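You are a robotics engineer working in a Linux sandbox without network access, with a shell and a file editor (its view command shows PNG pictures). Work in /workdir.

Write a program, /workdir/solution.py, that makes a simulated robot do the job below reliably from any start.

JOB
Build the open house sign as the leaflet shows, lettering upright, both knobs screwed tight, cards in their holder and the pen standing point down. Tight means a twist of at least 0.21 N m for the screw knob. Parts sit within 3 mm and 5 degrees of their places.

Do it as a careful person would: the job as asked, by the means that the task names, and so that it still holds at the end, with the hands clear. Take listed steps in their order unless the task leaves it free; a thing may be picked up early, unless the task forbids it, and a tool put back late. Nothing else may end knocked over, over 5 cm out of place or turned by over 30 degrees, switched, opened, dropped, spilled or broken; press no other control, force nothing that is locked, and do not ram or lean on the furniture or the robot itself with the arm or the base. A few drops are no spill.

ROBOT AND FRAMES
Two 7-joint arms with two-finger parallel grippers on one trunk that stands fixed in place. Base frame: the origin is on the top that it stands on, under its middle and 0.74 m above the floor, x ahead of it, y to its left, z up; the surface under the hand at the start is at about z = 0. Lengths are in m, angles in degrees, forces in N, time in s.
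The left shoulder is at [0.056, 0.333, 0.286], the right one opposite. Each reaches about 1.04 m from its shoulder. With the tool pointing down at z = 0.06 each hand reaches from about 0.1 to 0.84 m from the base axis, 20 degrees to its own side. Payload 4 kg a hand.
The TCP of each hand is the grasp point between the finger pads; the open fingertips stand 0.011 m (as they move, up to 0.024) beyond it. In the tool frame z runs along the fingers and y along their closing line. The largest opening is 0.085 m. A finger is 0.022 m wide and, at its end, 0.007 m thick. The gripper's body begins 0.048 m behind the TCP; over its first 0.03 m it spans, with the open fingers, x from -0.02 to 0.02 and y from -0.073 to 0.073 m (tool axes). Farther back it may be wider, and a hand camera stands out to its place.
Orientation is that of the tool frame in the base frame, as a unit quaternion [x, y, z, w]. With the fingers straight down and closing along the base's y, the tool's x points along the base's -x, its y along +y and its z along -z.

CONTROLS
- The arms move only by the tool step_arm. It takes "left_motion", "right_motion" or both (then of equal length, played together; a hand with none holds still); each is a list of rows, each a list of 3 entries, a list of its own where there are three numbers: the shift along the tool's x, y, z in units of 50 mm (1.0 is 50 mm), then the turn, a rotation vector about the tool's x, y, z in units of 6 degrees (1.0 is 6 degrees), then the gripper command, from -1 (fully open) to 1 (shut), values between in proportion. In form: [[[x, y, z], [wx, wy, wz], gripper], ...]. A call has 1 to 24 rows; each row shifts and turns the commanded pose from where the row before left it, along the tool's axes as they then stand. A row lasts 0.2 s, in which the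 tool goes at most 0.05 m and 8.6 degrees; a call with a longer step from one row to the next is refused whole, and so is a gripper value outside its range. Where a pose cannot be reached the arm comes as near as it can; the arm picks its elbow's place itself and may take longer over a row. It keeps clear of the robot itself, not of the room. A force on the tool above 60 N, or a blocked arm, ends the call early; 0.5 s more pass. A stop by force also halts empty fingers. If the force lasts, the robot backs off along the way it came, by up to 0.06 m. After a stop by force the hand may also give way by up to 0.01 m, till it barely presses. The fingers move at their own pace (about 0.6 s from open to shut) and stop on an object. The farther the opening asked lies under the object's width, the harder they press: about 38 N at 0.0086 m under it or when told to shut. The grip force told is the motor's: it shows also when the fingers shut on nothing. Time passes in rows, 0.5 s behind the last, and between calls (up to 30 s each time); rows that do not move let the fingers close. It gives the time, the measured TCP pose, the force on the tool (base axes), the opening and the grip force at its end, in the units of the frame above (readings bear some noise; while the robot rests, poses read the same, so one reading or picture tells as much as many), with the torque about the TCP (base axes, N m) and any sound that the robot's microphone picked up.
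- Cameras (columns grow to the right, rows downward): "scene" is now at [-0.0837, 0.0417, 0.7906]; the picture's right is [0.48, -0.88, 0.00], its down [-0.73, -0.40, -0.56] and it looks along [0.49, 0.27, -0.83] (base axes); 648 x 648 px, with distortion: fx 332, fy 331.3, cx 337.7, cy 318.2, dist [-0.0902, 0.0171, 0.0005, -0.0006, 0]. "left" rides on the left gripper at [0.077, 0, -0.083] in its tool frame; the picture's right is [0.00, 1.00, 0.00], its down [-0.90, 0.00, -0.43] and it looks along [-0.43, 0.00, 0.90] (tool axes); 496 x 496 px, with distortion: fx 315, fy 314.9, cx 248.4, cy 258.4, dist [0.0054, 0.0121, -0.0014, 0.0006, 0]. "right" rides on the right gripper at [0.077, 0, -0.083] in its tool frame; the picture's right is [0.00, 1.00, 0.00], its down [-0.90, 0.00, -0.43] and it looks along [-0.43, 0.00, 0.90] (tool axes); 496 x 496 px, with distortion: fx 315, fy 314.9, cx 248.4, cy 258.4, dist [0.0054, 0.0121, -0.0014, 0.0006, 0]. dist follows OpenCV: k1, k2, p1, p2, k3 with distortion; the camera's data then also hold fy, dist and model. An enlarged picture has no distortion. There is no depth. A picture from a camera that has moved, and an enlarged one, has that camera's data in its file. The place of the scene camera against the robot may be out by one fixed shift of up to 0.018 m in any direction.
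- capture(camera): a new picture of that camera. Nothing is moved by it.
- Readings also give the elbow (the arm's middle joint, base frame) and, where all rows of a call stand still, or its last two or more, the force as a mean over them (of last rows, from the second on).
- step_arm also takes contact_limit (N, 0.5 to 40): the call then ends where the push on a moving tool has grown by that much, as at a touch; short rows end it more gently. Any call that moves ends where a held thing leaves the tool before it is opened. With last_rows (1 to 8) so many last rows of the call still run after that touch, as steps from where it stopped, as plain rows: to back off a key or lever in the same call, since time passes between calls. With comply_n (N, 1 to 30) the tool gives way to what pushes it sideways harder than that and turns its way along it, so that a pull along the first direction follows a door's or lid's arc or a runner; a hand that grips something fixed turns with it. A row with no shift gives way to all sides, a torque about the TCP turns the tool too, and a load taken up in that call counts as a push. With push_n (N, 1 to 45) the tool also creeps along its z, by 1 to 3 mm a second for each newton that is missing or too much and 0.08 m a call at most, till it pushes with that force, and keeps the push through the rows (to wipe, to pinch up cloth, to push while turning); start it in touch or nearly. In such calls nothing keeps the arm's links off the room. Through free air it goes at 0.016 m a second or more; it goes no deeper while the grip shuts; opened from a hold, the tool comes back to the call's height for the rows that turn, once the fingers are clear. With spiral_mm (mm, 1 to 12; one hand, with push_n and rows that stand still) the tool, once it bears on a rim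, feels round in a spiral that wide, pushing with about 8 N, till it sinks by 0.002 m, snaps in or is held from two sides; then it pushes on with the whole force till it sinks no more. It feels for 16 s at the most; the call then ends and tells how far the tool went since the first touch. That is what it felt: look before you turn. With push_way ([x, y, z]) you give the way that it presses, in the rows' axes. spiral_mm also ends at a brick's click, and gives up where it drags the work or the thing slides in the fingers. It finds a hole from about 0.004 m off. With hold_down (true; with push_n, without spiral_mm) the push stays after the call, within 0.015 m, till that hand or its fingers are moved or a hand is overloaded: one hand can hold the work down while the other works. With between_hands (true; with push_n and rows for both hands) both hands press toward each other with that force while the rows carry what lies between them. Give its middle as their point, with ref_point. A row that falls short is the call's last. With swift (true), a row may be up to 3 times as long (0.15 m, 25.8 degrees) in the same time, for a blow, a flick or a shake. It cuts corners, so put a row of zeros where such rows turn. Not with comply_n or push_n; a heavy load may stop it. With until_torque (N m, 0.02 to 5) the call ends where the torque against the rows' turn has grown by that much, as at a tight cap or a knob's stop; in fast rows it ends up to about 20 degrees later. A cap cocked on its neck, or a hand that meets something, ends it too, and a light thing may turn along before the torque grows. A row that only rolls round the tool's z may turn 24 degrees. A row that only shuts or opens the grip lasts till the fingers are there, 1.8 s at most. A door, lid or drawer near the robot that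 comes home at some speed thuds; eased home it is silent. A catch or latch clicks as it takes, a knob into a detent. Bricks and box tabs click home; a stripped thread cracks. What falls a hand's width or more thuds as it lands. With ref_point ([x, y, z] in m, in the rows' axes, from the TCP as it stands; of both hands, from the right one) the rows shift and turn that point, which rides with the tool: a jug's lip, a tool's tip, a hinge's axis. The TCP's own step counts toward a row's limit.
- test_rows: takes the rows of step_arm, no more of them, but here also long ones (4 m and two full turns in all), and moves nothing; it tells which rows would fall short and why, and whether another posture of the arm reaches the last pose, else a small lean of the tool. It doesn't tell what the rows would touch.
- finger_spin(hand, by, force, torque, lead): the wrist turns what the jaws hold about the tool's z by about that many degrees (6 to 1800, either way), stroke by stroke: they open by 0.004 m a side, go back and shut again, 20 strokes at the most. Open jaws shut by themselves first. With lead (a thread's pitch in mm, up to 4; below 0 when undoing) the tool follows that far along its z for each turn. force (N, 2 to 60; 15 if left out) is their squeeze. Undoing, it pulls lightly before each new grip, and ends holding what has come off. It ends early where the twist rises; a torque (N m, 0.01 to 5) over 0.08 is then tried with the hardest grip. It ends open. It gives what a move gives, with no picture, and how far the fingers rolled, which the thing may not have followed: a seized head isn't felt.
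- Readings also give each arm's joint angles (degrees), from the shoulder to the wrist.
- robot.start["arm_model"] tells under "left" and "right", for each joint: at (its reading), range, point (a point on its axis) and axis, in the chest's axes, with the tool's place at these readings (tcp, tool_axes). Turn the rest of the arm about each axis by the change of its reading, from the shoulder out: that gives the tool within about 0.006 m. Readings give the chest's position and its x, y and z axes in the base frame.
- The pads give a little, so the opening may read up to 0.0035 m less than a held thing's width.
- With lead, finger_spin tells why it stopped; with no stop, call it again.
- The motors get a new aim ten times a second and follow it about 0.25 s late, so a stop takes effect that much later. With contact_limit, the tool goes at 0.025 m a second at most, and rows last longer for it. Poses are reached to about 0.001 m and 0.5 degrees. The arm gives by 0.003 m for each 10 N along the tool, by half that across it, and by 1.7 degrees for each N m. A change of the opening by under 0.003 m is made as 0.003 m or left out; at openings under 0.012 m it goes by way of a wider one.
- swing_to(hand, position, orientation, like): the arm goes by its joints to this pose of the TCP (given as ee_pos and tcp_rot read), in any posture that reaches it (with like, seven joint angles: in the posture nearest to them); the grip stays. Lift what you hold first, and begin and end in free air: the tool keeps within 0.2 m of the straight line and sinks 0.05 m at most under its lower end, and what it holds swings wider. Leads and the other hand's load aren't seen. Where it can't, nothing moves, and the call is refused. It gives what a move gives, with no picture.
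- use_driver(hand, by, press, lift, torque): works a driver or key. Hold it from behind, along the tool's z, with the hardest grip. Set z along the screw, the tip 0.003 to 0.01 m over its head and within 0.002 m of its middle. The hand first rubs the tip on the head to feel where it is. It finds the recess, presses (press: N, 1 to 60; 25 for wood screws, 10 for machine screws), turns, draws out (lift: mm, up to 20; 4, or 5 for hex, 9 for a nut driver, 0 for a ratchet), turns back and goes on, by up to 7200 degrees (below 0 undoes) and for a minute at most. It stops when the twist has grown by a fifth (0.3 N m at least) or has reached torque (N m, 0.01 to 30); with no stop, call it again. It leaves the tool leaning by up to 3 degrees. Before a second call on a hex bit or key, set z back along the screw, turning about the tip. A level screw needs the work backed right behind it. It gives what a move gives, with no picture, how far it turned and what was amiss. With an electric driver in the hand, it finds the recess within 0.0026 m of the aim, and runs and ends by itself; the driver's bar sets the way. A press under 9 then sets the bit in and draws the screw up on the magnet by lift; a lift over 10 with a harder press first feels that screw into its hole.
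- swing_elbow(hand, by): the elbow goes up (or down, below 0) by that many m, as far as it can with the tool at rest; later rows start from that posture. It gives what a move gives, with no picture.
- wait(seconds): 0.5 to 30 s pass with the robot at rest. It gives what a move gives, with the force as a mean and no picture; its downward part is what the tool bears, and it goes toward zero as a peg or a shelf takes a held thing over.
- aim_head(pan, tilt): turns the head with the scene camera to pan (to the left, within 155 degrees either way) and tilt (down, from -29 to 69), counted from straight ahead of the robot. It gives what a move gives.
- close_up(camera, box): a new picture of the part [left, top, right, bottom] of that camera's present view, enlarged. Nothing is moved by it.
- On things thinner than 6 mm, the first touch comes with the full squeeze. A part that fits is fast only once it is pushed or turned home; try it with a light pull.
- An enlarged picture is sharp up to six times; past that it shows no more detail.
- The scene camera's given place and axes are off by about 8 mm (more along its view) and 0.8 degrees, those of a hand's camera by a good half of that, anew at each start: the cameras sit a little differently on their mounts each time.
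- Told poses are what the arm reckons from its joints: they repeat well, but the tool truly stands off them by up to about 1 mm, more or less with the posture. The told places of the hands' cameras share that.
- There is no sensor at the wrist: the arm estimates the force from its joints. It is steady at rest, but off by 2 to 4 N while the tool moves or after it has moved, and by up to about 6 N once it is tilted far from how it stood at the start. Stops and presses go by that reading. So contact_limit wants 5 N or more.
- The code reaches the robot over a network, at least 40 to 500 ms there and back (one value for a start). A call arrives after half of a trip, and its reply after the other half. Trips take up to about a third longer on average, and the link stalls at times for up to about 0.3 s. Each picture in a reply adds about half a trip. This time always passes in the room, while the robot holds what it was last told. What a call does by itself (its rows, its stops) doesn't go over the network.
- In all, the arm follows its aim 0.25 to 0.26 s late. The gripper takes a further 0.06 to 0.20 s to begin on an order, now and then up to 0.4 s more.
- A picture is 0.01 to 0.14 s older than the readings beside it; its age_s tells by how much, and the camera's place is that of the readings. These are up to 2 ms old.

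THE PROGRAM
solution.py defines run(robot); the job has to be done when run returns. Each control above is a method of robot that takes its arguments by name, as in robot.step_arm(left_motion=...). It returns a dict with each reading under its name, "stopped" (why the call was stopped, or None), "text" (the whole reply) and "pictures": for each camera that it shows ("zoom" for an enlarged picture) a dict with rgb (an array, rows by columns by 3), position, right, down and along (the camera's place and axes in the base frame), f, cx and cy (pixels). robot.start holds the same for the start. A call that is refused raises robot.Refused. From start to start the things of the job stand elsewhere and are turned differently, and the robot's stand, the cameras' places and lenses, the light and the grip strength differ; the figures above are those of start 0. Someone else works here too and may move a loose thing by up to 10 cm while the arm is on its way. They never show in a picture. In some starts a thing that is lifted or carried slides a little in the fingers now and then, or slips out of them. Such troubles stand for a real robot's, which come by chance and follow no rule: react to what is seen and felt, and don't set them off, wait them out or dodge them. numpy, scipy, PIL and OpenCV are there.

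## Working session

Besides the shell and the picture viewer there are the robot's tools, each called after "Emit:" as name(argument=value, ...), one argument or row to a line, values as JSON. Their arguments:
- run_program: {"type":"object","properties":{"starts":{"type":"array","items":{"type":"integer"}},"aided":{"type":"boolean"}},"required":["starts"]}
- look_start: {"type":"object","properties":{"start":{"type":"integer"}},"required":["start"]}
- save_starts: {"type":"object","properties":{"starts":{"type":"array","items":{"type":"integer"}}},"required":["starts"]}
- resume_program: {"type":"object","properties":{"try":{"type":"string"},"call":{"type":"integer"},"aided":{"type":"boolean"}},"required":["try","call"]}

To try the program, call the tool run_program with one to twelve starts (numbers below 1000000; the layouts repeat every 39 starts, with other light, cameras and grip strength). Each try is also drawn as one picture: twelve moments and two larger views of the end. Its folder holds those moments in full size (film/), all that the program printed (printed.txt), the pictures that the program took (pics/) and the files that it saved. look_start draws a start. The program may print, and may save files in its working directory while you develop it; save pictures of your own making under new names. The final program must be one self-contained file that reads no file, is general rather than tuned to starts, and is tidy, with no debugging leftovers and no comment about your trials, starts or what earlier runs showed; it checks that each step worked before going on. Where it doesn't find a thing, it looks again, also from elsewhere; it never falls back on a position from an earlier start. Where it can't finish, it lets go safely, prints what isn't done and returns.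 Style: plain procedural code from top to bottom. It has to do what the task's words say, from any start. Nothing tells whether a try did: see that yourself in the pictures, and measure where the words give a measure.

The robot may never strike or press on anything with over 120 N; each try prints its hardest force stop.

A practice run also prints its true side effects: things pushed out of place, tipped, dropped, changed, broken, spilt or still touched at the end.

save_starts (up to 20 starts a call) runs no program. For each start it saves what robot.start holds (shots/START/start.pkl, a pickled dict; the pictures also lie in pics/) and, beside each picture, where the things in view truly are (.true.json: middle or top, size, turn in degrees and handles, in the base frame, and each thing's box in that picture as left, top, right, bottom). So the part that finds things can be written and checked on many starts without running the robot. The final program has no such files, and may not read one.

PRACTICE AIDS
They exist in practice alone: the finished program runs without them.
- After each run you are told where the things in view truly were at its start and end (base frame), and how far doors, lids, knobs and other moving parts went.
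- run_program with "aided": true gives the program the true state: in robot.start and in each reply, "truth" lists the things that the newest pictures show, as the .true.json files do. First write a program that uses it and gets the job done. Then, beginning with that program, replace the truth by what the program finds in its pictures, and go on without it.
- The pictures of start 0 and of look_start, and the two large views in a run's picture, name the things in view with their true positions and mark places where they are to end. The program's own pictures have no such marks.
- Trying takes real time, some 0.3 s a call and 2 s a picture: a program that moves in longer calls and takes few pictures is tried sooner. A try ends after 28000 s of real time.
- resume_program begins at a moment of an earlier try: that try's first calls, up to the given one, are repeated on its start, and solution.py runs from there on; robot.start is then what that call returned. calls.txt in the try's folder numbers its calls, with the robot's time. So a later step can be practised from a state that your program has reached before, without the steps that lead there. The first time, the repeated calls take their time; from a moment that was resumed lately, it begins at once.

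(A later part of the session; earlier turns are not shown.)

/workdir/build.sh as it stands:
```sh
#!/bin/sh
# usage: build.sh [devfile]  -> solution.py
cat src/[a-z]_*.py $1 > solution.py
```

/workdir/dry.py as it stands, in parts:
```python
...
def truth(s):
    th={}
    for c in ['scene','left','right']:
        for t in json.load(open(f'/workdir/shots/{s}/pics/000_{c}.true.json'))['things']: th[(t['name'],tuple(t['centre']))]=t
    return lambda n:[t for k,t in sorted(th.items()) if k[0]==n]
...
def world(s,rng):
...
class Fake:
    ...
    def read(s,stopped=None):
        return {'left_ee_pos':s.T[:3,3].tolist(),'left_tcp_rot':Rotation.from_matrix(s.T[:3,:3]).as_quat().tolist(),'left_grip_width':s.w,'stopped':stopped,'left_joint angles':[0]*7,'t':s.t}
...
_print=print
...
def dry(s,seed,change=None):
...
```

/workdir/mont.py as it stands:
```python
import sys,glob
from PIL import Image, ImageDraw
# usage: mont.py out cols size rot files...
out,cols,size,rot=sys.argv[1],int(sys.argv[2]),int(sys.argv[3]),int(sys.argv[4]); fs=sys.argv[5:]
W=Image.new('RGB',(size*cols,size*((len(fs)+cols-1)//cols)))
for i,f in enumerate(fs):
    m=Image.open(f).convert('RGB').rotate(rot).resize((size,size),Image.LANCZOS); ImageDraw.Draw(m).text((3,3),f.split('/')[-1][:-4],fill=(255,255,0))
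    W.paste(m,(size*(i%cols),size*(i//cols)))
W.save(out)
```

```bash
cd /workdir && cat src/b_fit.py src/f_see.py
```

```text
# ---------------------------------------------------------------- fitting models to pictures

def project(view, points):
    """Pixels of points given in the camera's frame."""
    return points[..., :2] / np.maximum(points[..., 2:], 1e-3) * view['f'] + view['centre']


def pick(image, uv):
    """The nearest pixels; the rim's for points outside the picture."""
    at = np.clip(uv + 0.5, 0, np.array(image.shape[1::-1]) - 1).astype(np.int32)
    return image[at[..., 1], at[..., 0]]


def edge_points(view, model, M, screens=(), step=5.0):
    """Points on the edges that show, closer on short ones, and their directions; M leads into the camera's frame."""
    E = model['edges']
    eye = np.linalg.inv(M)[:3, 3]
    sight = unit(eye - (E[:, :3] + E[:, 3:6]) / 2)
    first, second = (sight * E[:, 6:9]).sum(1) > 0, (sight * E[:, 9:12]).sum(1) > 0
    E = E[np.where(E[:, 12] > 0, first != second, first | second)]
    E = E[(apply(M, E[:, :3])[:, 2] > 0.02) & (apply(M, E[:, 3:6])[:, 2] > 0.02)]
    length = np.minimum(norm(project(view, apply(M, E[:, :3])) - project(view, apply(M, E[:, 3:6]))), 4000)
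    size, square = norm(E[:, :3] - E[:, 3:6]), np.abs(E[:, 6:12]).sum(1) == 2
    length *= np.where(square & (size > 0.005), np.sqrt(size.max(initial=0) / size) ** 0.8, 1)
    ends = np.cumsum(length)
    marks = np.arange(step / 2, ends[-1] if len(ends) else 0, step)
    which = np.searchsorted(ends, marks)
    share = (ends[which] - marks) / length[which]
    along = E[which, 3:6] - E[which, :3]
    points = E[which, 3:6] - share[:, None] * along
    seen = pick(view['open'], project(view, apply(M, points))) > 0
    points, along = points[seen], unit(along[seen])
    seen = ~hidden(eye, points, model['cores'], -0.0004) & ~hidden(np.zeros(3), apply(M, points), screens, -0.0004)
    return points[seen], along[seen]


def edge_normals(view, M, points, along):
    uv = project(view, apply(M, points))
    tangent = unit(project(view, apply(M, points + 1e-4 * along)) - uv)
    return uv, tangent[:, ::-1] * [1, -1]


def sample(image, uv):
    uv = uv.astype(np.float32)
    return cv2.remap(image, uv[..., 0], uv[..., 1], cv2.INTER_LINEAR, borderMode=cv2.BORDER_REPLICATE)


def nearest_edges(view, uv, normal, reach):
    """For each point the likeliest edge across it: how far off in pixels, and how clear (0 to 1)."""
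    span = int(np.ceil(reach)) + 2
    steps = np.arange(-span, span + 1)
    line = uv[:, None] + steps[None, :, None] * normal[:, None]
    side = (normal[:, ::-1] * [1, -1])[:, None]
    profile = sum(sample(view['image'], line + k * side) for k in (-2, -1, 0, 1, 2)) / 5
    slope = norm(profile[:, 2:] - profile[:, :-2])
    mid, before, after = slope[:, 1:-1], slope[:, :-2], slope[:, 2:]
    clear = mid ** 2 / (mid ** 2 + view['faint'] ** 2) * ((mid >= before) & (mid > after))
    best = np.argmax(clear * mid ** 0.3 * np.exp(-0.5 * (steps[2:-2] / (0.6 * reach)) ** 2), 1)
    rows = np.arange(len(uv))
    m, b, a = mid[rows, best], before[rows, best], after[rows, best]
    fine = np.clip(0.5 * (a - b) / np.maximum(2 * m - a - b, 1e-9), -0.5, 0.5)
    return steps[2:-2][best] + fine, clear[rows, best]


def fit(jobs, sigma, reach, step=5.0):
    """Finds the numbers x (0 give or take sigma) that lay models on their edges in pictures.

    A job is (view, model, function from x to the model's frame in the camera's, screens in the camera's frame).
    reach is how far off (m) the edges may be at first. Gives x and, for each job, how many edge points it has and found."""
    sigma = np.array(sigma, float)
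    x = np.zeros(len(sigma))
    free = np.flatnonzero(sigma)
    tally = np.zeros((len(jobs), 2))
    for narrowing in (1, 0.6, 0.35, 0.2, 0.1, 0.05, 0):
        marks = []
        for k, (view, model, place, screens) in enumerate(jobs):
            M = place(x)
            points, along = edge_points(view, model, M, screens, step)
            tally[k] = 0
            if len(points) < 4:
                continue
            uv, normal = edge_normals(view, M, points, along)
            scale = view['f'] / np.median(apply(M, points)[:, 2])
            pixels = np.clip(reach * narrowing * scale, 2.5, 60)
            off, clear = nearest_edges(view, uv, normal, pixels)
            tally[k] = len(off), np.sum(clear * np.exp(-0.5 * (off / max(1.2, 0.0003 * scale)) ** 2))
            marks.append((view, place, points, uv + off[:, None] * normal, normal, clear, pixels))
        for _ in range(3):
            H, g = np.eye(len(free)), -x[free] / sigma[free]
            for view, place, points, goal, normal, clear, pixels in marks:
                M = place(x)
                now = project(view, apply(M, points))
                miss = ((goal - now) * normal).sum(1)
                J = np.zeros((len(points), len(free)))
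                for i, k in enumerate(free):
                    moved = place(x + 1e-3 * sigma * (np.arange(len(x)) == k))
                    if not np.array_equal(moved, M):
                        J[:, i] = ((project(view, apply(moved, points)) - now) * normal).sum(1) * 1e3
                weight = clear / (1 + (miss / (0.3 * pixels)) ** 2) ** 2 / (0.6 * pixels) ** 2
                H += J.T @ (weight[:, None] * J)
                g += J.T @ (weight * miss)
            x[free] += np.linalg.solve(H, g) * sigma[free]
    return x, tally

# ---------------------------------------------------------------- pictures

# Colours as log red/green, log blue/green and log brightness, less the mat's; and how much they vary.
COLOURS = {
    'grey': ([0, 0, -0.03], [0.04, 0.045, 0.17]),
    'wood': ([0.18, -0.27, 0.4], [0.05, 0.08, 0.4]),
    'walnut': ([0.18, -0.07, 0.05], [0.07, 0.06, 0.3]),
    'white': ([0.03, -0.05, 0.6], [0.04, 0.05, 0.38]),
    'black': ([0.02, 0, -0.8], [0.06, 0.06, 0.33]),
    'brass': ([0.27, -1.05, 0], [0.15, 0.3, 0.7]),
    'green': ([-0.42, -0.33, -0.1], [0.17, 0.12, 0.4]),
    'red': ([0.8, 0, 0], [0.27, 0.12, 0.4]),
    'blue': ([-0.22, 0.38, 0], [0.12, 0.16, 0.4]),
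    'teal': ([-0.8, 0.02, -0.1], [0.3, 0.08, 0.4]),
}
WARMTH_OF_SHADE = np.float32([0.12, -0.11, 0])

lenses = {}  # by camera: its error against the told pose, the doubt (m) that is left, and the mat's tint in it


def fill_hull(image, uv, value):
    corners = np.round(np.clip(uv, -20000, 20000)).astype(np.int32)
    cv2.fillConvexPoly(image, cv2.convexHull(corners), value)


def blind_spots(camera):
    """The parts of the left arm that may be in a camera's way, as groups of balls in the base frame."""
    readings = hand['readings']
    balls = balls_at(readings['left_grip_width']).astype(float)
    y, z = balls[:, 1].copy(), balls[:, 2].copy()
    balls[:, :3] = apply(tool_pose(), balls[:, :3])
    groups = [balls[(side * y >= 0) & (z > -0.085)] for side in (-1, 1)]
    if camera == 'scene':
        joints = [SHOULDER * [1, 1, 0], SHOULDER, readings['left_elbow'], balls[-1, :3]]
        groups += [np.c_[[a, b], [radius, radius]] for a, b, radius in zip(joints, joints[1:], (0.055, 0.07, 0.07))]
        groups.append(balls[z < -0.075])
    return groups


def make_view(picture, camera, blind):
    """A picture made ready for use; 'open' marks where the arm is not in the way."""
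    rgb = picture['rgb'].astype(np.float32)
    image = cv2.GaussianBlur(np.sqrt(rgb + 10) / 5, (0, 0), 0.8)
    logs = np.log(cv2.GaussianBlur(rgb, (0, 0), 0.8) + 8)
    view = dict(image=image, faint=max(1.5 * np.median(norm(image[:, 2:] - image[:, :-2])), 0.025),
                tint=np.dstack([logs[..., 0] - logs[..., 1], logs[..., 2] - logs[..., 1], logs.mean(2)]),
                camera=camera, told=told_pose(picture), f=picture['f'],
                centre=np.array([picture['cx'], picture['cy']]), open=np.zeros(rgb.shape[:2], np.uint8))
    palm = int(picture['cy'] + 0.7 * picture['f']) if camera == 'left' else len(rgb)
    view['open'][3:min(palm, len(rgb) - 3), 3:-3] = 1
    for balls in blind:
        rims = balls[:, None, :3] + (balls[:, None, 3:] + lenses[camera]['doubt']) * unit(grid(*[[-1, 0, 1]] * 3))
        points = apply(into_camera(view), rims.reshape(-1, 3))
        fill_hull(view['open'], project(view, points[points[:, 2] > 0.015]), 0)
    return view


def look(camera, points=None, margin=0.012):
    """A picture with the arm at rest, enlarged to the given points."""
    first = hand['robot'].start['pictures'][camera]
    size = full = len(first['rgb'])
    corner = np.zeros(2)
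    if points is not None:
        told = tool_pose() @ MOUNT if camera == 'left' else told_pose(first)
        seen = apply(inv(told @ lenses[camera]['error']), points)
        uv = project(dict(f=first['f'], centre=np.array([first['cx'], first['cy']])), seen)
        rim = margin * first['f'] / np.maximum(seen[:, 2:], 0.03)
        lo, hi = np.clip((uv - rim).min(0), 0, full), np.clip((uv + rim).max(0), 0, full)
        size = int(np.clip((hi - lo).max(), full / 6 + 1, full))
        corner = np.clip((lo + hi - size) / 2, 0, full - size)
    left, top = (int(c) for c in corner)
    picture = hand['robot'].close_up(camera=camera, box=[left, top, left + size, top + size])['pictures']['zoom']
    return make_view(picture, camera, blind_spots(camera))


def told_pose(picture):
    axes = np.array([picture['right'], picture['down'], picture['along']]).T
    return frame(picture['position'], Rotation.from_matrix(axes).as_matrix())


def into_camera(view):
    return inv(view['told'] @ lenses[view['camera']]['error'])


def likeness(view, colour):
    """For each pixel, how surely it has the colour. Until the mat's tint is known: how much greyer it is than most."""
    mat = lenses[view['camera']]['tint']
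    if mat is None:
        warmth = view['tint'][..., 0] - view['tint'][..., 1]
        return np.clip((np.percentile(warmth[view['open'] > 0], 75) - warmth) / 0.3, 0, 1)
    if 'fits' not in view:
        view['fits'] = {}
        for name, (mean, spread) in COLOURS.items():
            off = view['tint'] - mat - np.float32(mean)
            off += off[..., 2:] * WARMTH_OF_SHADE
            view['fits'][name] = (1 + off ** 2 @ np.float32(spread) ** -2 / 6) ** -4
    return view['fits'][colour] / (sum(view['fits'].values()) + 0.002)


def known(*leave_out):
    return [thing for name, thing in things.items() if name not in leave_out and thing['pose'] is not None]


def body_points(name):
    return apply(things[name]['pose'], things[name]['kind']['skin'])


def racks():
    return [each for thing in things.values() for each in thing['rack']]


def screens(view, *leave_out):
    """What may hide a thing, as solids in the camera's frame."""
    solids = racks()
    for thing in known('mat', *leave_out):
        solids += placed(thing['pose'], thing['kind']['cores'])
    return placed(into_camera(view), solids)


def unclaimed(view, solids):
    """Marks the pixels that show neither the fingers nor one of the solids."""
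    free = view['open'].copy()
    for S, half in solids:
        points = apply(into_camera(view), skeleton([(S, half)], 0.1))
        if (points[:, 2] > 0.02).sum() > 2:
            fill_hull(free, project(view, points[points[:, 2] > 0.02]), 0)
    return free.astype(np.float32)


def hulls(*leave_out):
    return [each for thing in known(*leave_out) for each in placed(thing['pose'], thing['kind']['hull'])]
```

```bash
cd /workdir && cat src/g_find.py; cat dev.py; cat sm.py
```

```text
# ---------------------------------------------------------------- finding things

def over(name, spots):
    """How far spots (x, y) lie within the rim of a flat thing; below zero outside it."""
    S, half = placed(things[name]['pose'], things[name]['kind']['hull'])[0]
    return (half[:2] - np.abs((spots - S[:2, 3]) @ S[:2, :2])).min(-1)


def floor_at(spots):
    """The height of the table, the mat or the base at spots (x, y)."""
    z = np.zeros(len(spots))
    for name, top in (('mat', MAT_TOP), ('base', MAT_TOP + 0.026)):
        if things[name]['pose'] is not None:
            z[over(name, spots) > 0] = top
    return z


def resting(kind, rest, spots, yaws):
    """Poses of a part that rests so with its middle over the spots, turned by the yaws."""
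    poses = np.tile(np.eye(4), (len(spots), 1, 1))
    poses[:, :3, :3] = turns(Z, yaws) @ rest[:3, :3]
    poses[:, :2, 3] = spots - (poses[:, :3, :3] @ kind['middle'])[:, :2]
    poses[:, 2, 3] = floor_at(spots) + rest[2, 3] - (kind['edges'][:, :3] @ rest[2, :3]).min()
    return poses


def outline_scores(kind, poses, maps, depth):
    """For each pose, how well and how evenly the part's colour lies inside its outline and not outside."""
    S, half = kind['outline']
    contrasts, shown, lengths = [], [], []
    for view, colour, free in maps:
        M = (into_camera(view) @ poses @ S).astype(np.float32)
        sight = unit(-np.einsum('nji,nj->ni', M[:, :3, :3], M[:, :3, 3]))
        for axis, extent, direction in zip(np.eye(3), half, M.T[:3, :3].transpose(0, 2, 1)):
            across = np.cross(sight, axis)
            along = np.linspace(-0.7, 0.7, 2 + int(4 * extent / half.max()), dtype=np.float32) * np.float32(extent)
            for side in (-1, 1):
                rims = np.sign(side * across) * half + np.multiply.outer([-depth, depth], side * unit(across))
                rims = np.einsum('nij,snj->sni', M[:, :3, :3], rims.astype(np.float32)) + M[:, :3, 3]
                uv = project(view, rims[:, None] + along[:, None, None] * direction)
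                counts = pick(free, uv).prod(0)
                within, without = pick(colour, uv)
                contrasts.append((counts * (within - without)).sum(0) / np.maximum(counts.sum(0), 1))
                shown.append(counts.mean(0))
                lengths.append(np.sqrt(norm(across) * extent))
    contrasts, shown, lengths = np.reshape([contrasts, shown, lengths], (3, len(maps), 6, -1))
    weights = shown * lengths / lengths.sum(1, keepdims=True)
    total = weights.sum((0, 1)) + 0.15
    mean = (weights * contrasts).sum((0, 1)) / total
    uneven = (weights * np.maximum(mean - contrasts, 0)).sum((0, 1)) / total
    return (mean - 0.5 * uneven) * np.minimum(weights.sum(1).max(0) / 0.7, 1)


def by_silhouette(kind, near, maps):
    """The poses near a spot in which a part that may lie any way best covers the patch of its colour."""
    around = near[:2] + grid(*[steps(-0.008, 0.008, 0.004)] * 2)
    attitudes = [(0, 0), (180, 0), *grid([90, 125, 154], steps(0, 330, 30)), *grid([100], steps(15, 345, 30))]
    poses = np.array([resting(kind, turn(X, tilt), around, np.full(len(around), yaw)) for tilt, yaw in attitudes])
    scores = np.zeros(poses.shape[:2])
    for view, colour, free in maps:
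        M = into_camera(view) @ poses
        lumps = [project(view, points @ M[..., :3, :3].swapaxes(2, 3) + M[..., None, :3, 3]) for points in kind['lumps']]
        corner = np.concatenate(lumps, 2).min((0, 1, 2))
        scale = 64 / (np.concatenate(lumps, 2) - corner).max()
        gain = cv2.warpAffine((colour - 0.3) * free, np.c_[np.eye(2), -corner] * scale, (64, 64))
        for k in np.ndindex(scores.shape):
            mask = np.zeros((64, 64), np.float32)
            for uv in lumps:
                fill_hull(mask, (uv[k] - corner) * scale, 1)
            scores[k] += np.vdot(mask, gain)
    return [poses[k, np.argmax(scores[k])] for k in [*np.argsort(-scores.max(1))[:4], 0]]


def search(name, views, lies, near, radius, shunned=()):
    """The likeliest poses of a thing within a radius of a spot, going by its colour and outline; the best first."""
    kind = things[name]['kind']
    half = np.sort(kind['outline'][1])
    step = np.clip(half[1] / 4, 0.003, 0.02)
    claimed = [(S, size + 0.002) for S, size in [*hulls(name, 'mat', 'base'), *ROBOT_BODY, *shunned]]
    maps = [(view, cv2.GaussianBlur(likeness(view, kind['colour']), (0, 0), 0.7), unclaimed(view, claimed))
            for view in views]
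    spots = grid(*(steps(c - radius, c + radius, step) for c in near[:2]))
    if name != 'mat':
        spots = spots[(norm(spots) > 0.075) & (over('mat', spots) > -ROOM_ROUND_MAT)]
    yaw_step = min(np.degrees(1.5 * step / half[2]), 15)
    found = []
    for rest in lies:
        middles = (resting(kind, rest, spots, np.zeros(len(spots))) @ np.r_[kind['middle'], 1])[:, :3]
        hints = np.zeros(len(spots))
        for view, colour, free in maps:
            seen = apply(into_camera(view), middles)
            soft = cv2.GaussianBlur(colour * free, (0, 0), np.clip(0.6 * half[1] * view['f'] / seen[:, 2].mean(), 1, 30))
            hints += pick(soft * free, project(view, seen))
        yaws = np.arange(0, 360 if rest[2, 2] < 0.99 else 1 if kind['twins'] is ALL_ROUND else 180, yaw_step)
        best = np.argsort(-hints)[:min(30000 // len(yaws), 2000, np.count_nonzero(hints > 0.12))]
        if not len(best):
            continue
        trials = np.c_[np.repeat(spots[best], len(yaws), 0), np.tile(yaws, len(best))]
        scores = outline_scores(kind, resting(kind, rest, trials[:, :2], trials[:, 2]), maps, step)
        for _ in range(3):
            top = trials[np.argmax(scores)]
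            alike = (norm(trials[:, :2] - top[:2]) < max(half[1], 0.015)) & (abs(wrap(trials[:, 2] - top[2])) < 30)
            scores[alike] = -1
            finer = top + grid(*[np.linspace(-1, 1, 7)] * 3) * [step, step, yaw_step]
            poses = resting(kind, rest, finer[:, :2], finer[:, 2])
            close = outline_scores(kind, poses, maps, 0.75 * step)
            found.append((close.max(), poses[np.argmax(close)]))
    found.sort(key=lambda each: -each[0])
    if found and kind['lumps']:
        return [(found[0][0], pose) for pose in by_silhouette(kind, found[0][1][:3, 3], maps)]
    return found


def paint_match(name, pose, views):
    """For each of a thing's colours, how much of it shows where it should."""
    kind, matches = things[name]['kind'], []
    for colour, points in kind['paint']:
        values = [[0.0]]
        for view in views:
            M = into_camera(view) @ pose
            uv = project(view, apply(M, points))
            seen = ((pick(view['open'], uv) > 0) & ~hidden(inv(M)[:3, 3], points, [kind['outline']], -0.0004)
                    & ~hidden(np.zeros(3), apply(M, points), screens(view, name), -0.0004))
            values.append(pick(likeness(view, colour), uv[seen]))
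        matches.append(np.concatenate(values).mean())
    return matches


def fit_thing(name, guess, views, sigma, reach, axes=None, hosts=()):
    """Lays a thing on its edges from a guess that is good to sigma (shifts and turns along the axes).

    The hosts may shift together over the table, and the head's view a little against the hand's. Gives the pose,
    the share of edges found, the match of the colours, a score from both, and the hosts' shift and share."""
    kind = things[name]['kind']
    pivot = frame(apply(guess, kind['middle']), None if axes is None else axes[:3, :3])
    rest = inv(pivot) @ guess

    def placing(view, host):
        M, head = into_camera(view), view['camera'] == 'scene'
        if host:
            return lambda x: M @ shifted(things[host]['pose'], x[6:9] + head * x[9:])
        return lambda x: M @ shifted(pivot, head * x[9:]) @ nudge(x) @ rest

    jobs = [(view, things[each or name]['kind'], placing(view, each), screens(view, each or name))
            for each in (None, *hosts) for view in views]
    slack = 0.001 * bool(hosts)
    x, tally = fit(jobs, [*sigma, slack, slack, 0, *[slack * (len(views) > 1)] * 3], reach)
    (points, found), (host_points, host_found) = tally[:len(views)].sum(0), tally[len(views):].sum(0)
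    pose = pivot @ nudge(x) @ rest
    paint = paint_match(name, pose, views)
    return dict(pose=pose, points=points, share=found / (points + 3), paint=paint[0],
                score=found / (points + 20) + 0.3 * sum(paint) + kind['bias'] * (pose[2, 2] > 0.8),
                shift=x[6:9], host_share=host_found / (host_points + 3))


def best_fit(name, guesses, views, sigma, reach, axes=None):
    return max((fit_thing(name, guess, views, sigma, reach, axes) for guess in guesses), key=lambda each: each['score'])


def levelled(kind, pose, lean=6, height=0.004):
    """The pose in which the part rests on what is under it, if that is near the given one; else None."""
    for rest in kind['lies'] + kind['rests']:
        for turned in (rest, rest @ turn(Z, 180), rest @ turn(Z, 90), rest @ turn(Z, -90)):
            up = pose[:3, :3] @ turned[2, :3]
            if kind['twins'] is ALL_ROUND and rest[2, 2] < 0.99:
                up = Z - pose[2, 2] * pose[:3, 2]
            if angle(up, Z) < lean:
                middle = apply(pose, kind['middle'])
                level = about(middle, turn(unit(np.cross(up, Z)), angle(up, Z))) @ pose
                gap = apply(level, kind['edges'][:, :3])[:, 2].min() - floor_at(middle[None, :2])[0] - rest[2, 3]
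                if abs(gap) < height:
                    return shifted(level, -gap * Z)
    return None


def lookalikes(kind, pose):
    return [pose @ about(kind['middle'], T) for T in kind['lookalikes']]


def neighbours(kind, pose):
    """Poses that a fit may have missed: slid along the part's length, and the same laid level."""
    level = levelled(kind, pose, 30, 0.01)
    length = np.eye(3)[np.argmax(kind['outline'][1])]
    return [each @ frame(slide * length) for each in [pose] + [level] * (level is not None)
            for slide in (0, -0.005, 0.005, -0.011, 0.011)]


def spot(name, views, near, radius, shunned=()):
    """Finds a thing roughly in pictures from afar. Tells whether it was found."""
    kind = things[name]['kind']
    things[name]['pose'] = None
    found = search(name, views, kind['lies'][:1], near, radius, shunned)
    if not found or found[0][0] < 0.35:
        found += search(name, views, kind['lies'][1:], near, radius, shunned)
        found.sort(key=lambda each: -each[0])
    if not found or found[0][0] < 0.12:
        return False
    guesses = [found[0][1]]
    if name in ('mat', 'base'):
        guesses = [shifted(guess, shift) for guess in lookalikes(kind, found[0][1])
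                   for shift in grid([-0.005, 0, 0.005], [-0.005, 0, 0.005], [0])]
    things[name].update(pose=best_fit(name, guesses, views, [0.005, 0.005, 0, 0, 0, 3], 0.005)['pose'], sure=False)
    return True


def calibrate(views, names, sigma, reach, loose):
    """Finds the error of a camera's told pose from flat things, whose own places may be off by loose.

    Gives the share of their edges that was found."""
    def moved(name, x):
        dx, dy, yaw = x[6:].reshape(-1, 3)[names.index(name)]
        return things[name]['pose'] @ nudge([dx, dy, 0, 0, 0, yaw])

    def placing(view, name):
        return lambda x: inv(nudge(x)) @ into_camera(view) @ moved(name, x)

    jobs = [(view, things[name]['kind'], placing(view, name), screens(view, name)) for view in views for name in names]
    x, tally = fit(jobs, [sigma] * 3 + [sigma * 100] * 3 + [loose, loose, loose * 200] * len(names), reach)
    lens = lenses[views[0]['camera']]
    lens['error'] = lens['error'] @ nudge(x)
    for name in names:
        things[name]['pose'] = moved(name, x)
    return tally[:, 1].sum() / (tally[:, 0].sum() + 3)


def calibrate_from_afar(views):
    """Calibrates a camera that may be far off, from a picture of the mat and one of the base. Tells if that worked."""
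    lens, trials = lenses[views[0]['camera']], []
    for shift in grid(*[steps(-0.04, 0.04, 0.01)] * 2, [0]):
        lens['error'] = frame(shift)
        trials.append((calibrate(views[1:], ['base'], 0.01, 0.009, 0), lens['error']))
    lens['error'] = max(trials, key=lambda trial: trial[0])[1]
    calibrate(views, ['mat', 'base'], 0.015, 0.008, 0)
    lens.update(doubt=0.002, tint=mat_tint(views[:1]))
    return calibrate(views, ['mat', 'base'], 0.005, 0.003, 0) > 0.55


def mat_tint(views):
    points = apply(things['mat']['pose'], grid(steps(-0.13, 0.13, 0.01), steps(-0.35, 0.35, 0.01), [MAT_TOP]))
    tints = []
    for view in views:
        uv = project(view, apply(into_camera(view), points))
        tints.append(pick(view['tint'], uv[pick(view['open'], uv) > 0]))
    return np.median(np.vstack(tints), 0)


def find_clutter(views):
    """Boxes round whatever is neither bare mat, bare table nor a known thing: low on the mat, high beside it."""
    cell, centre = 0.002, things['mat']['pose'][:2, 3]
    xs, ys = steps(-0.3, 0.3, cell) + centre[0], steps(-0.66, 0.66, cell) + centre[1]
    spots = grid(xs, ys)
    within = over('mat', spots)
    foreign, seen = np.abs(within) > 0.006, np.zeros(len(spots), bool)
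    claimed = [(S, half + 0.004) for S, half in ROBOT_BODY + racks() + hulls('mat')]
    for view in views:
        uv = project(view, apply(into_camera(view), np.c_[spots, (within > 0) * MAT_TOP]))
        tint = pick(view['tint'], uv) - lenses['left']['tint']
        warm = tint[:, 0] - tint[:, 1]
        free = pick(unclaimed(view, claimed), uv) > 0
        foreign &= ~free | np.where(within > 0, warm > 0.18, warm < 0.15)
        seen |= free
    mask = (foreign & seen).reshape(len(xs), len(ys)).astype(np.uint8)
    count, labels = cv2.connectedComponents(cv2.morphologyEx(mask, cv2.MORPH_CLOSE, np.ones((3, 3), np.uint8)))
    solids = []
    for label in range(1, count):
        cells = labels.ravel() == label
        on_mat = within[cells].mean() > 0
        middle, size, yaw = cv2.minAreaRect(spots[cells].astype(np.float32))
        if cells.sum() >= (3 if on_mat else 100):
            top = 0.021 if on_mat else 0.15 if cells.sum() * cell ** 2 > 0.4 * size[0] * size[1] else 0.01
            half = np.array(size) / 2 + 0.002
            solids.append(solid([*-half, 0], [*half, top], frame([*middle, 0]) @ turn(Z, yaw)))
    return solids

# ================= development hooks
import pickle, time, os, traceback
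OUT=open('log.txt','w'); np.set_printoptions(precision=2,suppress=True,linewidth=220)
DEV=dict(calls=0,truth=[],n=0,pics=0)
TRUE={'first post':'grooved post','second post':'grooved post','green strip':'green sign strip','red panel':'red sign panel','blue strip':'blue sign strip','rail':'cap rail','first knob':'screw knob','second knob':'screw knob','holder':'card holder','cards':'business card pack','pen':'guest pen','base':'sign base'}
def say(*a): print('%3d %5.1f'%(DEV['calls'],hand['readings']['t']),*a,file=OUT,flush=True)
def brief(name,pose):
    k=things[name]['kind']; m=apply(pose,k['middle']+([0,0,0.001] if 'post' in name else 0))
    s='(%.4f %.4f %.4f y%.1f t%.1f)'%(*m,heading(pose[:3,1] if abs(pose[2,2])>.8 else pose[:3,2]),angle(pose[:3,2],Z))
    c=[t for t in DEV['truth'] if t['name']==TRUE.get(name)]
    if c:
        t=min(c,key=lambda t:norm(m-t['centre'])); s+=' err%s T[y%g t%g]'%(((m-t['centre'])*1e3).round(1),t['yaw'],t['tilt'])
    return s
def mm(T): return (offset(T)*[1e3,1e3,1e3,1,1,1]).round(1)
class Spy:
    def __init__(s,r): s.r=r; s.start=r.start; s.Refused=r.Refused
    def __getattr__(s,k):
        def f(**a):
            try: out=getattr(s.r,k)(**a)
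            except s.r.Refused as e: DEV['calls']+=1; say('REFUSED',k,e); raise
            DEV['calls']+=1
            if out.get('truth'): DEV['truth']=out['truth']
            if k=='close_up': DEV['pics']+=1
            if out.get('stopped'): say('   stop:',k,'contact' if 'as much as was asked' in out['stopped'] else out['stopped'][:110],'F',out.get('left_wrist_force'),'w',out.get('left_grip_width'))
            if k=='finger_spin': say('   spin:',out.get('fingers rolled'),out['left_ee_pos'],out['left_ft_torque'])
            if k.startswith('swing'): say('   swing',hand['readings']['left_joint angles'],'->',out['left_joint angles'])
            snd=[v for kk,v in out.items() if 'sound' in kk or 'heard' in kk]
            if snd: say('   SOUND',snd)
            return out
        return f
def hook(name,after=None,before=None):
    f=globals()[name]
    def g(*a,**k):
        if before: before(*a,**k)
        t=time.process_time()
        try: r=f(*a,**k)
        except Trouble as e:
            if not getattr(e,'said',0): say('TROUBLE in',name,':',e); e.said=1
            raise
        DEV['dt']=time.process_time()-t
        if after: after(r,*a,**k)
        return r
    globals()[name]=g
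_make_view=make_view
VIEWS={}
def make_view(picture,camera,blind):
    v=_make_view(picture,camera,blind); v['id']=DEV['calls']; VIEWS[v['id']]=(camera,[b.astype(np.float32) for b in blind],dict(lenses[camera])); return v
def state():
    return dict(things={n:{k:v for k,v in t.items() if k!='kind'} for n,t in things.items()},clutter=list(clutter),hand={k:v for k,v in hand.items() if k not in('robot','readings')},width=hand['readings']['left_grip_width'],truth=DEV['truth'],call=DEV['calls'],lenses={k:dict(v) for k,v in lenses.items()})
REC=[]; DEV['depth']=0
def show_fit(r,name,guesses,views,sigma,reach,axes=None,hosts=()):
    if len(views)<3: say('   fit',name,'pic',views[0]['id'],'n',len(guesses),'sh %.2f p %.2f'%(r['share'],r['paint']),brief(name,r['pose']),'host %.2f'%r['host_share'] if hosts else '')
    REC.append(dict(state(),what='fit',name=name,result=r,guesses=guesses,views=[v['id'] for v in views],sigma=sigma,reach=reach,axes=axes,hosts=hosts))
def bf_after(*a): DEV['depth']=0; show_fit(*a)
hook('best_fit',bf_after,lambda *a:DEV.update(depth=1))
hook('fit_thing',lambda r,name,guess,*a:DEV['depth'] or show_fit(r,name,[guess],*a))
hook('spot',lambda r,name,*a:say('spot',name,r and brief(name,things[name]['pose']),'%.1fs'%DEV['dt']))
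hook('calibrate',lambda r,v,*a:len(v)==1 or say('calibrate %.2f'%r,mm(lenses[v[0]['camera']]['error']),brief('base',things['base']['pose']) if things['base']['pose'] is not None else ''))
def tl(T): return '(%.3f %.3f %.3f lean %.0f cam %.0f)'%(*T[:3,3],angle(T[:3,2],-Z),heading(T[:3,0]))
def plan_after(r,name,goals,onward):
    say('plan',name,'cost %.1f'%r['cost'],'tool',tl(r['tool']),'grasp',mm(things[name]['kind']['grasps'][r['grasp']])[:3],'to',r['place']['pose'][:3,3].round(3).tolist(),'t%.0f'%angle(r['place']['pose'][:3,2],Z),'%.1fs'%DEV['dt'])
hook('plan_move',plan_after,lambda name,goals,onward:REC.append(dict(state(),what='plan',name=name,goals=goals)))
def ml_before(*a): DEV['within']=hand['load'][1]
hook('measure_load',lambda r,*a:say('load moved',mm(hand['load'][1]@inv(DEV['within'])),'host shift',(r*1e3).round(1),'w',hand['readings']['left_grip_width']),ml_before)
hook('lower_into',lambda r,*a:say('lowered short %.1f'%(r*1e3),tl(tool_pose()),'F',hand['readings']['left_wrist_force']))
hook('bring',None,lambda name,*a:(say('=== bring',name),REC.append(dict(state(),what='bring',name=name))))
hook('set_opening',lambda r,w:say('grip %.3f -> %.4f'%(w,r),hand['readings']['left_finger_force']))
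hook('in_place',lambda r,name,goals:things[name]['moved'] and say('in place' if r else 'NOT IN PLACE',name,mm(inv(min(goals,key=lambda g:norm(g['pose'][:3,3]-things[name]['pose'][:3,3]))['pose'])@things[name]['pose'])))
for _n in ('take','put','move','route','locate','inspect'): hook(_n)
_run=run
def resume(robot):
    import glob
    d,call=open('/workdir/resume.txt').read().split(); d=glob.glob('/workdir/runs/'+d+'*')[0]
    r=[r for r in pickle.load(open(d+'/rec.pkl','rb'))[0] if r['call']==int(call) and r['what'] in('bring','plan')][0]
    first=pickle.load(open(d+'/first.pkl','rb')); pickle.dump(first,open('first.pkl','wb'))
    kit=make_kit(); things.update({n:dict({'tight':False}|t,kind=kit[n],doubts=0.0,done=n in ORDER[:ORDER.index(r['name'])] and t['moved']) for n,t in r['things'].items()})
    clutter[:]=r['clutter']; lenses.update(r['lenses']); hand.update(r['hand'],robot=robot,readings=robot.start)
    robot.start=dict(robot.start,pictures=first); DEV['calls']=int(call)
    try: build()
    except Trouble as e: say('STOPPED',e)
    follow([raised(hand['aim'], 0.38)], contact_limit=20)
def run(robot):
    try:
        if robot.start['t']>0: resume(Spy(robot))
        else: pickle.dump(robot.start['pictures'],open('first.pkl','wb')); _run(Spy(robot))
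    except Exception: traceback.print_exc(file=OUT); OUT.flush(); raise
    finally:
        T={}
        for cam in ('left','scene'):
            for t in robot.capture(camera=cam).get('truth',[]): T[t['name'],tuple(t['centre'])]=t
        pickle.dump(list(T.values()),open('end.pkl','wb'))
        pickle.dump((REC,VIEWS),open('rec.pkl','wb')); say('END cpu %.0f pics %d'%(time.process_time(),DEV['pics']))
_print=print
def print(*a,**k):
    if k: _print(*a,**k)
    else: say('PRINT',*a)
# summary of runs: python sm.py 021 [022 ...] or a range 021-032
import sys,glob,pickle,re,numpy as np
ids=[]
for a in sys.argv[1:]:
    ids+=['%03d'%i for i in range(int(a.split('-')[0]),int(a.split('-')[-1])+1)]
for i in ids:
  for d in glob.glob('/workdir/runs/'+i+'_*'):
    try: L=open(d+'/log.txt').read().split('\n')
    except OSError: print(d,'no log'); continue
    out=[]
    for l in L:
        if re.search('TROUBLE|Stopped|STOPPED|SOUND|REFUSED|Error|stop: (?!step_arm contact|finger_spin the twist)|Traceback|PRINT (?!.*trying again)',l): out.append('    '+re.sub(r' +',' ',l)[:150])
    picks=sum('grip 0.000' in l for l in L); low=sum('lowered' in l for l in L)
    verdict=''
    try:
        T=pickle.load(open(d+'/end.pkl','rb')); B=[np.array(t['centre']) for t in T if t['name']=='sign base'][0]*[1,1,0]
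        G={'grooved post':[(.035,-.098,.109),(.035,.098,.109)],'green sign strip':[(.035,0,.049)],'red sign panel':[(.035,0,.107)],'blue sign strip':[(.035,0,.165)],'cap rail':[(.035,0,.186)],'screw knob':[(.035,-.098,.21),(.035,.098,.21)],'card holder':[(-.03,.04,.041)],'business card pack':[(-.03,.04,.057)],'guest pen':[(-.03,-.075,.08)]}
        bad=[];worst=0;wt=0
        for n,gs in G.items():
            for g in gs:
                c=[t for t in T if t['name']==n]
                if not c: bad.append(n+'?'); continue
                t=min(c,key=lambda t:np.linalg.norm(t['centre']-B-g)); e=np.linalg.norm(t['centre']-B-g)*1e3
                a=max(t['tilt'],0 if n in('screw knob','guest pen') else abs((t['yaw']+180)%180-90))
                if e>3 or a>5: bad.append('%s %.0fmm %.0fdeg'%(n,e,a))
                else: worst=max(worst,e); wt=max(wt,a)
        verdict=('OK' if not bad else 'BAD '+'; '.join(bad[:4]))+' worst %.1fmm %.0fdeg'%(worst,wt)
    except Exception as e: verdict='(no truth)'
    print(d.split('/')[-1],[l for l in L if 'END' in l],'picks',picks,'lowerings',low,verdict)
    print('\n'.join(out[:7]+['    ... %d more'%(len(out)-8)]*(len(out)>8)+out[7:][-1:]))
```

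```bash
cd /workdir && ./build.sh dev.py && (OMP_NUM_THREADS=1 OPENBLAS_NUM_THREADS=1 python dry.py 0 $(seq 0 2 38) > /tmp/d0.txt 2>&1 & OMP_NUM_THREADS=1 OPENBLAS_NUM_THREADS=1 python dry.py 0 $(seq 1 2 38) > /tmp/d1.txt 2>&1; wait); cat /tmp/d0.txt /tmp/d1.txt | sort -n | cut -c1-260
```

```text
0 OK picks 15 t 399 cpu 15 fk:23 sk:21 ['HIT cards [0.21  0.414 0.124]'] 
1 FAIL picks 8 t 252 cpu 21   ['Stopped: there is no way to grip the second knob. Not in place: second knob, holder, cards, pen.', 'The second knob is left lying until there is more room.', 'there is no way to grip the second knob; trying again']
2 FAIL picks 23 t 515 cpu 102 car:51 car:47 car:48 car:50 car:49 car:51 car:52 car:54 car:53 car:55 car:56 car:58 ['HIT cards [0.415 0.166 0.029]', 'HIT cards [0.419 0.173 0.029]', 'HIT holder [0.262 0.372 0.061]'] ['Stopped: the cards is not in its place. Not
3 OK picks 15 t 408 cpu 16 fk:16 sk:14 car:15 ['HIT cards [0.26  0.348 0.124]'] 
4 OK picks 15 t 409 cpu 18 fk:17 car:14  
5 OK picks 15 t 395 cpu 16 fk:16 sk:16  
6 OK picks 15 t 414 cpu 13 fk:18 sk:17  
7 OK picks 15 t 409 cpu 15 fk:15 sk:14  
8 OK picks 15 t 398 cpu 17 sk:16 car:14 ['HIT holder [0.262 0.372 0.061]'] 
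9 OK picks 15 t 402 cpu 14 fk:16 sk:22  
10 FAIL picks 9 t 263 cpu 19 fk:16  ['Stopped: there is no way to grip the second knob. Not in place: second knob, holder, cards, pen.', 'The second knob is left lying until there is more room.', 'there is no way to grip the second knob; trying again']
11 OK picks 14 t 385 cpu 9 sk:17  
12 OK picks 14 t 382 cpu 10 sk:22  
13 OK picks 13 t 359 cpu 6   
14 OK picks 14 t 381 cpu 8 fk:23  
15 FAIL picks 8 t 251 cpu 17 fk:13  ['Stopped: there is no way to grip the second knob. Not in place: second knob, holder, cards, pen.', 'The second knob is left lying until there is more room.', 'there is no way to grip the second knob; trying again']
16 FAIL picks 9 t 257 cpu 20 fk:17  ['Stopped: there is no way to grip the second knob. Not in place: second knob, holder, cards, pen.', 'The second knob is left lying until there is more room.', 'there is no way to grip the second knob; trying again']
17 OK picks 14 t 391 cpu 10 fk:18  
18 OK picks 16 t 411 cpu 21 fk:16 sk:15 car:13  
19 OK picks 15 t 410 cpu 14 fk:17 sk:15 ['HIT holder [0.262 0.372 0.061]'] 
20 FAIL picks 9 t 253 cpu 19 fk:25  ['Stopped: there is no way to grip the second knob. Not in place: second knob, holder, cards, pen.', 'The second knob is left lying until there is more room.', 'there is no way to grip the second knob; trying again']
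21 OK picks 14 t 376 cpu 8 fk:27 ['HIT holder [0.262 0.496 0.061]'] 
22 OK picks 14 t 372 cpu 8 sk:18  
23 OK picks 15 t 410 cpu 15 fk:17 sk:15  
24 OK picks 14 t 374 cpu 12 car:13  
25 OK picks 15 t 405 cpu 15 fk:22 sk:27 ['HIT holder [0.212 0.422 0.061]'] 
26 OK picks 15 t 391 cpu 11 fk:19 sk:17  
27 FAIL picks 9 t 279 cpu 20 fk:18  ['Stopped: there is no way to grip the second knob. Not in place: second knob, holder, cards, pen.', 'The second knob is left lying until there is more room.', 'there is no way to grip the second knob; trying again']
28 FAIL picks 6 t 193 cpu 10 fk:14 sk:24  ['Stopped: there is no way to grip the green strip. Not in place: green strip, red panel, blue strip, rail, first knob, second knob, holder, cards, pen.', 'there is no way to grip the green strip; trying again']
29 OK picks 14 t 388 cpu 11 sk:16  
30 OK picks 14 t 395 cpu 12 car:14  
31 FAIL picks 9 t 248 cpu 22 fk:15  ['Stopped: there is no way to grip the second knob. Not in place: second knob, holder, cards, pen.', 'The second knob is left lying until there is more room.', 'there is no way to grip the second knob; trying again']
32 OK picks 14 t 380 cpu 10 sk:15  
33 OK picks 15 t 431 cpu 21 car:59 car:24  
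34 OK picks 15 t 397 cpu 17 sk:15 car:14  
35 OK picks 13 t 363 cpu 9   
36 FAIL picks 8 t 245 cpu 17 fk:14  ['Stopped: there is no way to grip the second knob. Not in place: second knob, holder, cards, pen.', 'The second knob is left lying until there is more room.', 'there is no way to grip the second knob; trying again']
37 FAIL picks 9 t 265 cpu 20 fk:23  ['Stopped: there is no way to grip the second knob. Not in place: second knob, holder, cards, pen.', 'The second knob is left lying until there is more room.', 'there is no way to grip the second knob; trying again']
38 OK picks 15 t 404 cpu 13 fk:15 sk:14  
```

```bash
cd /workdir && cat > /tmp/k.py <<'E'
exec(open('/workdir/dry.py').read().split("if __name__")[0])
for s in range(39):
    g=truth(s); w,cl=world(s,np.random.default_rng(0)); B=w['base'][:3,3]
    _print(s,B[:2].round(3),[(np.round(np.array(t['centre'])-B*[1,1,0],3).tolist(),t['tilt']) for t in g('screw knob')],'H',[(np.round(np.array(t['centre'])-B*[1,1,0],3).tolist(),t['yaw'],t['tilt']) for t in g('card holder')],'C',[(np.round(np.array(t['centre'])-B*[1,1,0],3).tolist(),t['yaw'],t['tilt']) for t in g('business card pack')], len(g('sign leaflet')))
E
python /tmp/k.py
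```

```text
0 [0.245 0.39 ] [([0.047, -0.141, 0.023], 90), ([0.137, -0.183, 0.023], 90)] H [([-0.093, -0.271, 0.02], 154.0, 7)] C [([0.133, -0.329, 0.034], -50.0, 0)] 0
1 [0.295 0.44 ] [([-0.143, -0.105, 0.015], 90), ([0.237, -0.186, 0.019], 157)] H [([-0.088, -0.265, 0.021], -19.0, 8)] C [([0.089, -0.359, 0.034], 83.0, 0)] 0
2 [0.295 0.34 ] [([0.0, -0.201, 0.023], 90), ([0.081, -0.18, 0.023], 90)] H [([-0.075, -0.323, 0.022], 33.0, 0)] C [([0.236, -0.276, 0.007], 81.0, 90)] 1
3 [0.295 0.34 ] [([-0.107, -0.213, 0.015], 90), ([0.187, -0.107, 0.023], 90)] H [([-0.018, -0.325, 0.022], -126.0, 0)] C [([0.152, -0.305, 0.034], 104.0, 0)] 1
4 [0.295 0.34 ] [([-0.123, -0.167, 0.015], 90), ([0.181, -0.158, 0.023], 90)] H [([-0.057, -0.297, 0.022], -131.0, 0)] C [([0.171, -0.313, 0.034], -49.0, 0)] 1
5 [0.295 0.34 ] [([-0.122, -0.122, 0.015], 90), ([0.133, -0.192, 0.023], 90)] H [([-0.09, -0.346, 0.021], 154.0, 8)] C [([0.195, -0.244, 0.034], 113.0, 0)] 0
6 [0.295 0.44 ] [([0.01, -0.273, 0.023], 90), ([0.091, -0.202, 0.023], 90)] H [([-0.064, -0.261, 0.022], -108.0, 0)] C [([0.095, -0.311, 0.034], 49.0, 0)] 0
7 [0.295 0.39 ] [([-0.066, -0.221, 0.023], 90), ([0.145, -0.153, 0.023], 90)] H [([-0.088, -0.386, 0.014], 148.0, 0)] C [([0.045, -0.285, 0.034], -90.0, 0)] 1
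8 [0.295 0.34 ] [([-0.057, -0.19, 0.023], 90), ([0.067, -0.178, 0.023], 90)] H [([-0.07, -0.318, 0.022], 16.0, 0)] C [([0.157, -0.302, 0.034], -23.0, 0)] 1
9 [0.295 0.39 ] [([-0.122, -0.114, 0.015], 90), ([0.247, -0.048, 0.015], 90)] H [([-0.09, -0.316, 0.021], -42.0, 8)] C [([0.075, -0.303, 0.034], 102.0, 0)] 1
10 [0.245 0.39 ] [([-0.118, -0.174, 0.015], 90), ([0.246, -0.168, 0.015], 90)] H [([-0.058, -0.322, 0.022], -9.0, 0)] C [([0.177, -0.307, 0.034], -127.0, 0)] 0
11 [0.295 0.39 ] [([-0.141, -0.116, 0.015], 90), ([0.179, -0.087, 0.023], 90)] H [([-0.086, -0.398, 0.014], 171.0, 0)] C [([0.083, -0.226, 0.034], 94.0, 0)] 0
12 [0.295 0.34 ] [([-0.118, -0.153, 0.015], 90), ([0.222, 0.063, 0.018], 123)] H [([-0.101, -0.313, 0.019], 130.0, 7)] C [([0.132, -0.318, 0.034], -107.0, 0)] 1
13 [0.295 0.34 ] [([0.007, -0.228, 0.023], 90), ([0.185, -0.098, 0.023], 90)] H [([-0.073, -0.333, 0.022], -37.0, 0)] C [([0.177, -0.317, 0.034], 83.0, 0)] 1
14 [0.295 0.44 ] [([-0.117, -0.177, 0.015], 90), ([0.179, -0.122, 0.023], 90)] H [([-0.057, -0.273, 0.022], -12.0, 0)] C [([0.129, -0.353, 0.034], -152.0, 0)] 1
15 [0.295 0.44 ] [([0.02, -0.352, 0.023], 90), ([0.237, -0.064, 0.015], 90)] H [([-0.106, -0.347, 0.018], 129.0, 25)] C [([0.132, -0.395, 0.012], 35.0, 95)] 0
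16 [0.295 0.44 ] [([-0.113, -0.21, 0.015], 90), ([0.218, -0.144, 0.016], 99)] H [([-0.086, -0.331, 0.021], 73.0, 16)] C [([0.083, -0.325, 0.034], 61.0, 0)] 0
17 [0.295 0.34 ] [([-0.114, -0.046, 0.015], 90), ([0.178, -0.183, 0.023], 90)] H [([-0.07, -0.335, 0.022], 51.0, 0)] C [([0.096, -0.245, 0.034], 88.0, 0)] 1
18 [0.295 0.39 ] [([-0.114, -0.182, 0.015], 90), ([0.089, -0.166, 0.023], 90)] H [([-0.107, -0.279, 0.019], -57.0, 7)] C [([0.193, -0.276, 0.034], 120.0, 0)] 0
19 [0.295 0.34 ] [([-0.14, -0.089, 0.015], 90), ([0.153, -0.176, 0.023], 90)] H [([-0.075, -0.241, 0.022], -13.0, 0)] C [([0.129, -0.347, 0.034], -113.0, 0)] 1
20 [0.295 0.44 ] [([-0.074, 0.156, 0.023], 90), ([0.249, 0.06, 0.015], 90)] H [([-0.071, -0.237, 0.022], 159.0, 0)] C [([0.1, -0.398, 0.026], 177.0, 0)] 0
21 [0.295 0.44 ] [([-0.152, -0.118, 0.015], 90), ([0.163, -0.169, 0.023], 90)] H [([-0.058, -0.311, 0.022], -143.0, 0)] C [([0.08, -0.356, 0.034], -91.0, 0)] 0
22 [0.245 0.39 ] [([-0.007, -0.195, 0.023], 90), ([0.182, -0.119, 0.023], 90)] H [([-0.03, -0.365, 0.021], -119.0, 9)] C [([0.113, -0.285, 0.034], -161.0, 0)] 1
23 [0.295 0.34 ] [([-0.115, -0.124, 0.015], 90), ([0.18, -0.166, 0.023], 90)] H [([-0.104, -0.387, 0.014], 114.0, 0)] C [([0.131, -0.339, 0.034], 77.0, 0)] 1
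24 [0.295 0.34 ] [([-0.111, -0.115, 0.015], 90), ([0.082, -0.168, 0.023], 90)] H [([-0.149, -0.317, 0.014], -73.0, 0)] C [([0.178, -0.287, 0.034], 108.0, 0)] 1
25 [0.245 0.39 ] [([-0.026, -0.154, 0.023], 90), ([0.071, -0.22, 0.023], 90)] H [([-0.056, -0.248, 0.022], -54.0, 0)] C [([0.054, -0.37, 0.032], 63.0, 10)] 1
26 [0.245 0.39 ] [([-0.112, -0.185, 0.015], 90), ([0.182, -0.143, 0.023], 90)] H [([-0.015, -0.329, 0.022], -25.0, 0)] C [([0.155, -0.299, 0.034], 160.0, 0)] 1
27 [0.245 0.39 ] [([-0.117, -0.166, 0.015], 90), ([0.214, -0.017, 0.016], 99)] H [([-0.203, -0.246, 0.014], 54.0, 0)] C [([0.078, -0.344, 0.034], 68.0, 0)] 0
28 [0.245 0.34 ] [([-0.01, -0.206, 0.023], 90), ([0.253, -0.135, 0.015], 90)] H [([-0.211, -0.23, 0.014], 21.0, 0)] C [([0.188, -0.26, 0.034], -105.0, 0)] 1
29 [0.295 0.34 ] [([-0.121, -0.078, 0.015], 90), ([0.216, -0.178, 0.016], 100)] H [([-0.056, -0.299, 0.022], -108.0, 0)] C [([0.118, -0.318, 0.034], 58.0, 0)] 1
30 [0.295 0.34 ] [([-0.189, -0.196, 0.015], 90), ([0.064, -0.218, 0.023], 90)] H [([-0.107, -0.306, 0.019], -127.0, 7)] C [([0.153, -0.277, 0.034], 165.0, 0)] 1
31 [0.295 0.44 ] [([-0.061, -0.181, 0.023], 90), ([0.242, -0.101, 0.015], 90)] H [([0.014, -0.377, 0.02], 99.0, 7)] C [([0.157, -0.299, 0.034], 130.0, 0)] 0
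32 [0.295 0.34 ] [([-0.119, -0.126, 0.015], 90), ([0.076, -0.208, 0.023], 90)] H [([-0.078, -0.282, 0.022], -151.0, 0)] C [([0.086, -0.307, 0.034], 115.0, 0)] 1
33 [0.295 0.44 ] [([-0.122, -0.07, 0.015], 90), ([0.148, -0.177, 0.023], 90)] H [([-0.056, -0.336, 0.022], 89.0, 0)] C [([0.059, -0.395, 0.007], 8.0, 90)] 0
34 [0.295 0.39 ] [([-0.006, -0.16, 0.023], 90), ([0.172, -0.209, 0.023], 90)] H [([-0.059, -0.302, 0.022], 158.0, 0)] C [([0.168, -0.29, 0.034], 160.0, 0)] 1
35 [0.245 0.39 ] [([-0.074, -0.2, 0.023], 90), ([0.18, -0.045, 0.023], 90)] H [([-0.086, -0.323, 0.021], 41.0, 9)] C [([0.077, -0.344, 0.034], -88.0, 0)] 0
36 [0.295 0.44 ] [([-0.089, -0.177, 0.017], 105), ([0.245, -0.12, 0.015], 90)] H [([-0.185, -0.268, 0.014], -59.0, 0)] C [([0.069, -0.355, 0.034], 77.0, 0)] 0
37 [0.245 0.39 ] [([-0.074, -0.156, 0.023], 90), ([0.243, -0.07, 0.015], 90)] H [([-0.03, -0.335, 0.022], -74.0, 0)] C [([0.07, -0.236, 0.034], 131.0, 0)] 0
38 [0.295 0.39 ] [([0.01, -0.269, 0.023], 90), ([0.157, -0.153, 0.023], 90)] H [([-0.147, -0.252, 0.014], 89.0, 0)] C [([0.073, -0.326, 0.034], 87.0, 0)] 0
```

```bash
cd /workdir && cat > /tmp/k.py <<'E'
exec(open('/workdir/dry.py').read().split("if __name__")[0])
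for s in range(39):
    g=truth(s); w,cl=world(s,np.random.default_rng(0)); B=w['base'][:3,3]
    if g('sign leaflet'): _print(s,[(np.round(np.array(t['centre'])-B*[1,1,0],3).tolist(),t['yaw'],t['tilt'],t['size']) for t in g('sign leaflet')])
E
python /tmp/k.py | head -12; python mont.py a.png 3 520 0 shots/{1,10,15,20,27,36}/pics/000_scene.png
```

```text
2 [([0.333, 0.06, 0.133], -84.0, 0, [0.42, 0.193, 0.265])]
3 [([0.327, -0.054, 0.133], -88.0, 0, [0.42, 0.193, 0.265])]
4 [([0.34, -0.092, 0.133], -94.0, 0, [0.42, 0.193, 0.265])]
7 [([0.319, 0.012, 0.133], -91.0, 0, [0.42, 0.193, 0.265])]
8 [([0.336, 0.035, 0.133], -84.0, 0, [0.42, 0.193, 0.265])]
9 [([0.356, -0.061, 0.133], -95.0, 0, [0.42, 0.193, 0.265])]
12 [([0.355, 0.029, 0.133], -88.0, 0, [0.42, 0.193, 0.265])]
13 [([0.354, 0.032, 0.133], -94.0, 0, [0.42, 0.193, 0.265])]
14 [([0.342, 0.037, 0.133], -92.0, 0, [0.42, 0.193, 0.265])]
17 [([0.351, 0.059, 0.133], -83.0, 0, [0.42, 0.193, 0.265])]
19 [([0.328, 0.088, 0.133], -92.0, 0, [0.42, 0.193, 0.265])]
22 [([0.316, 0.076, 0.133], -90.0, 0, [0.42, 0.193, 0.265])]
```

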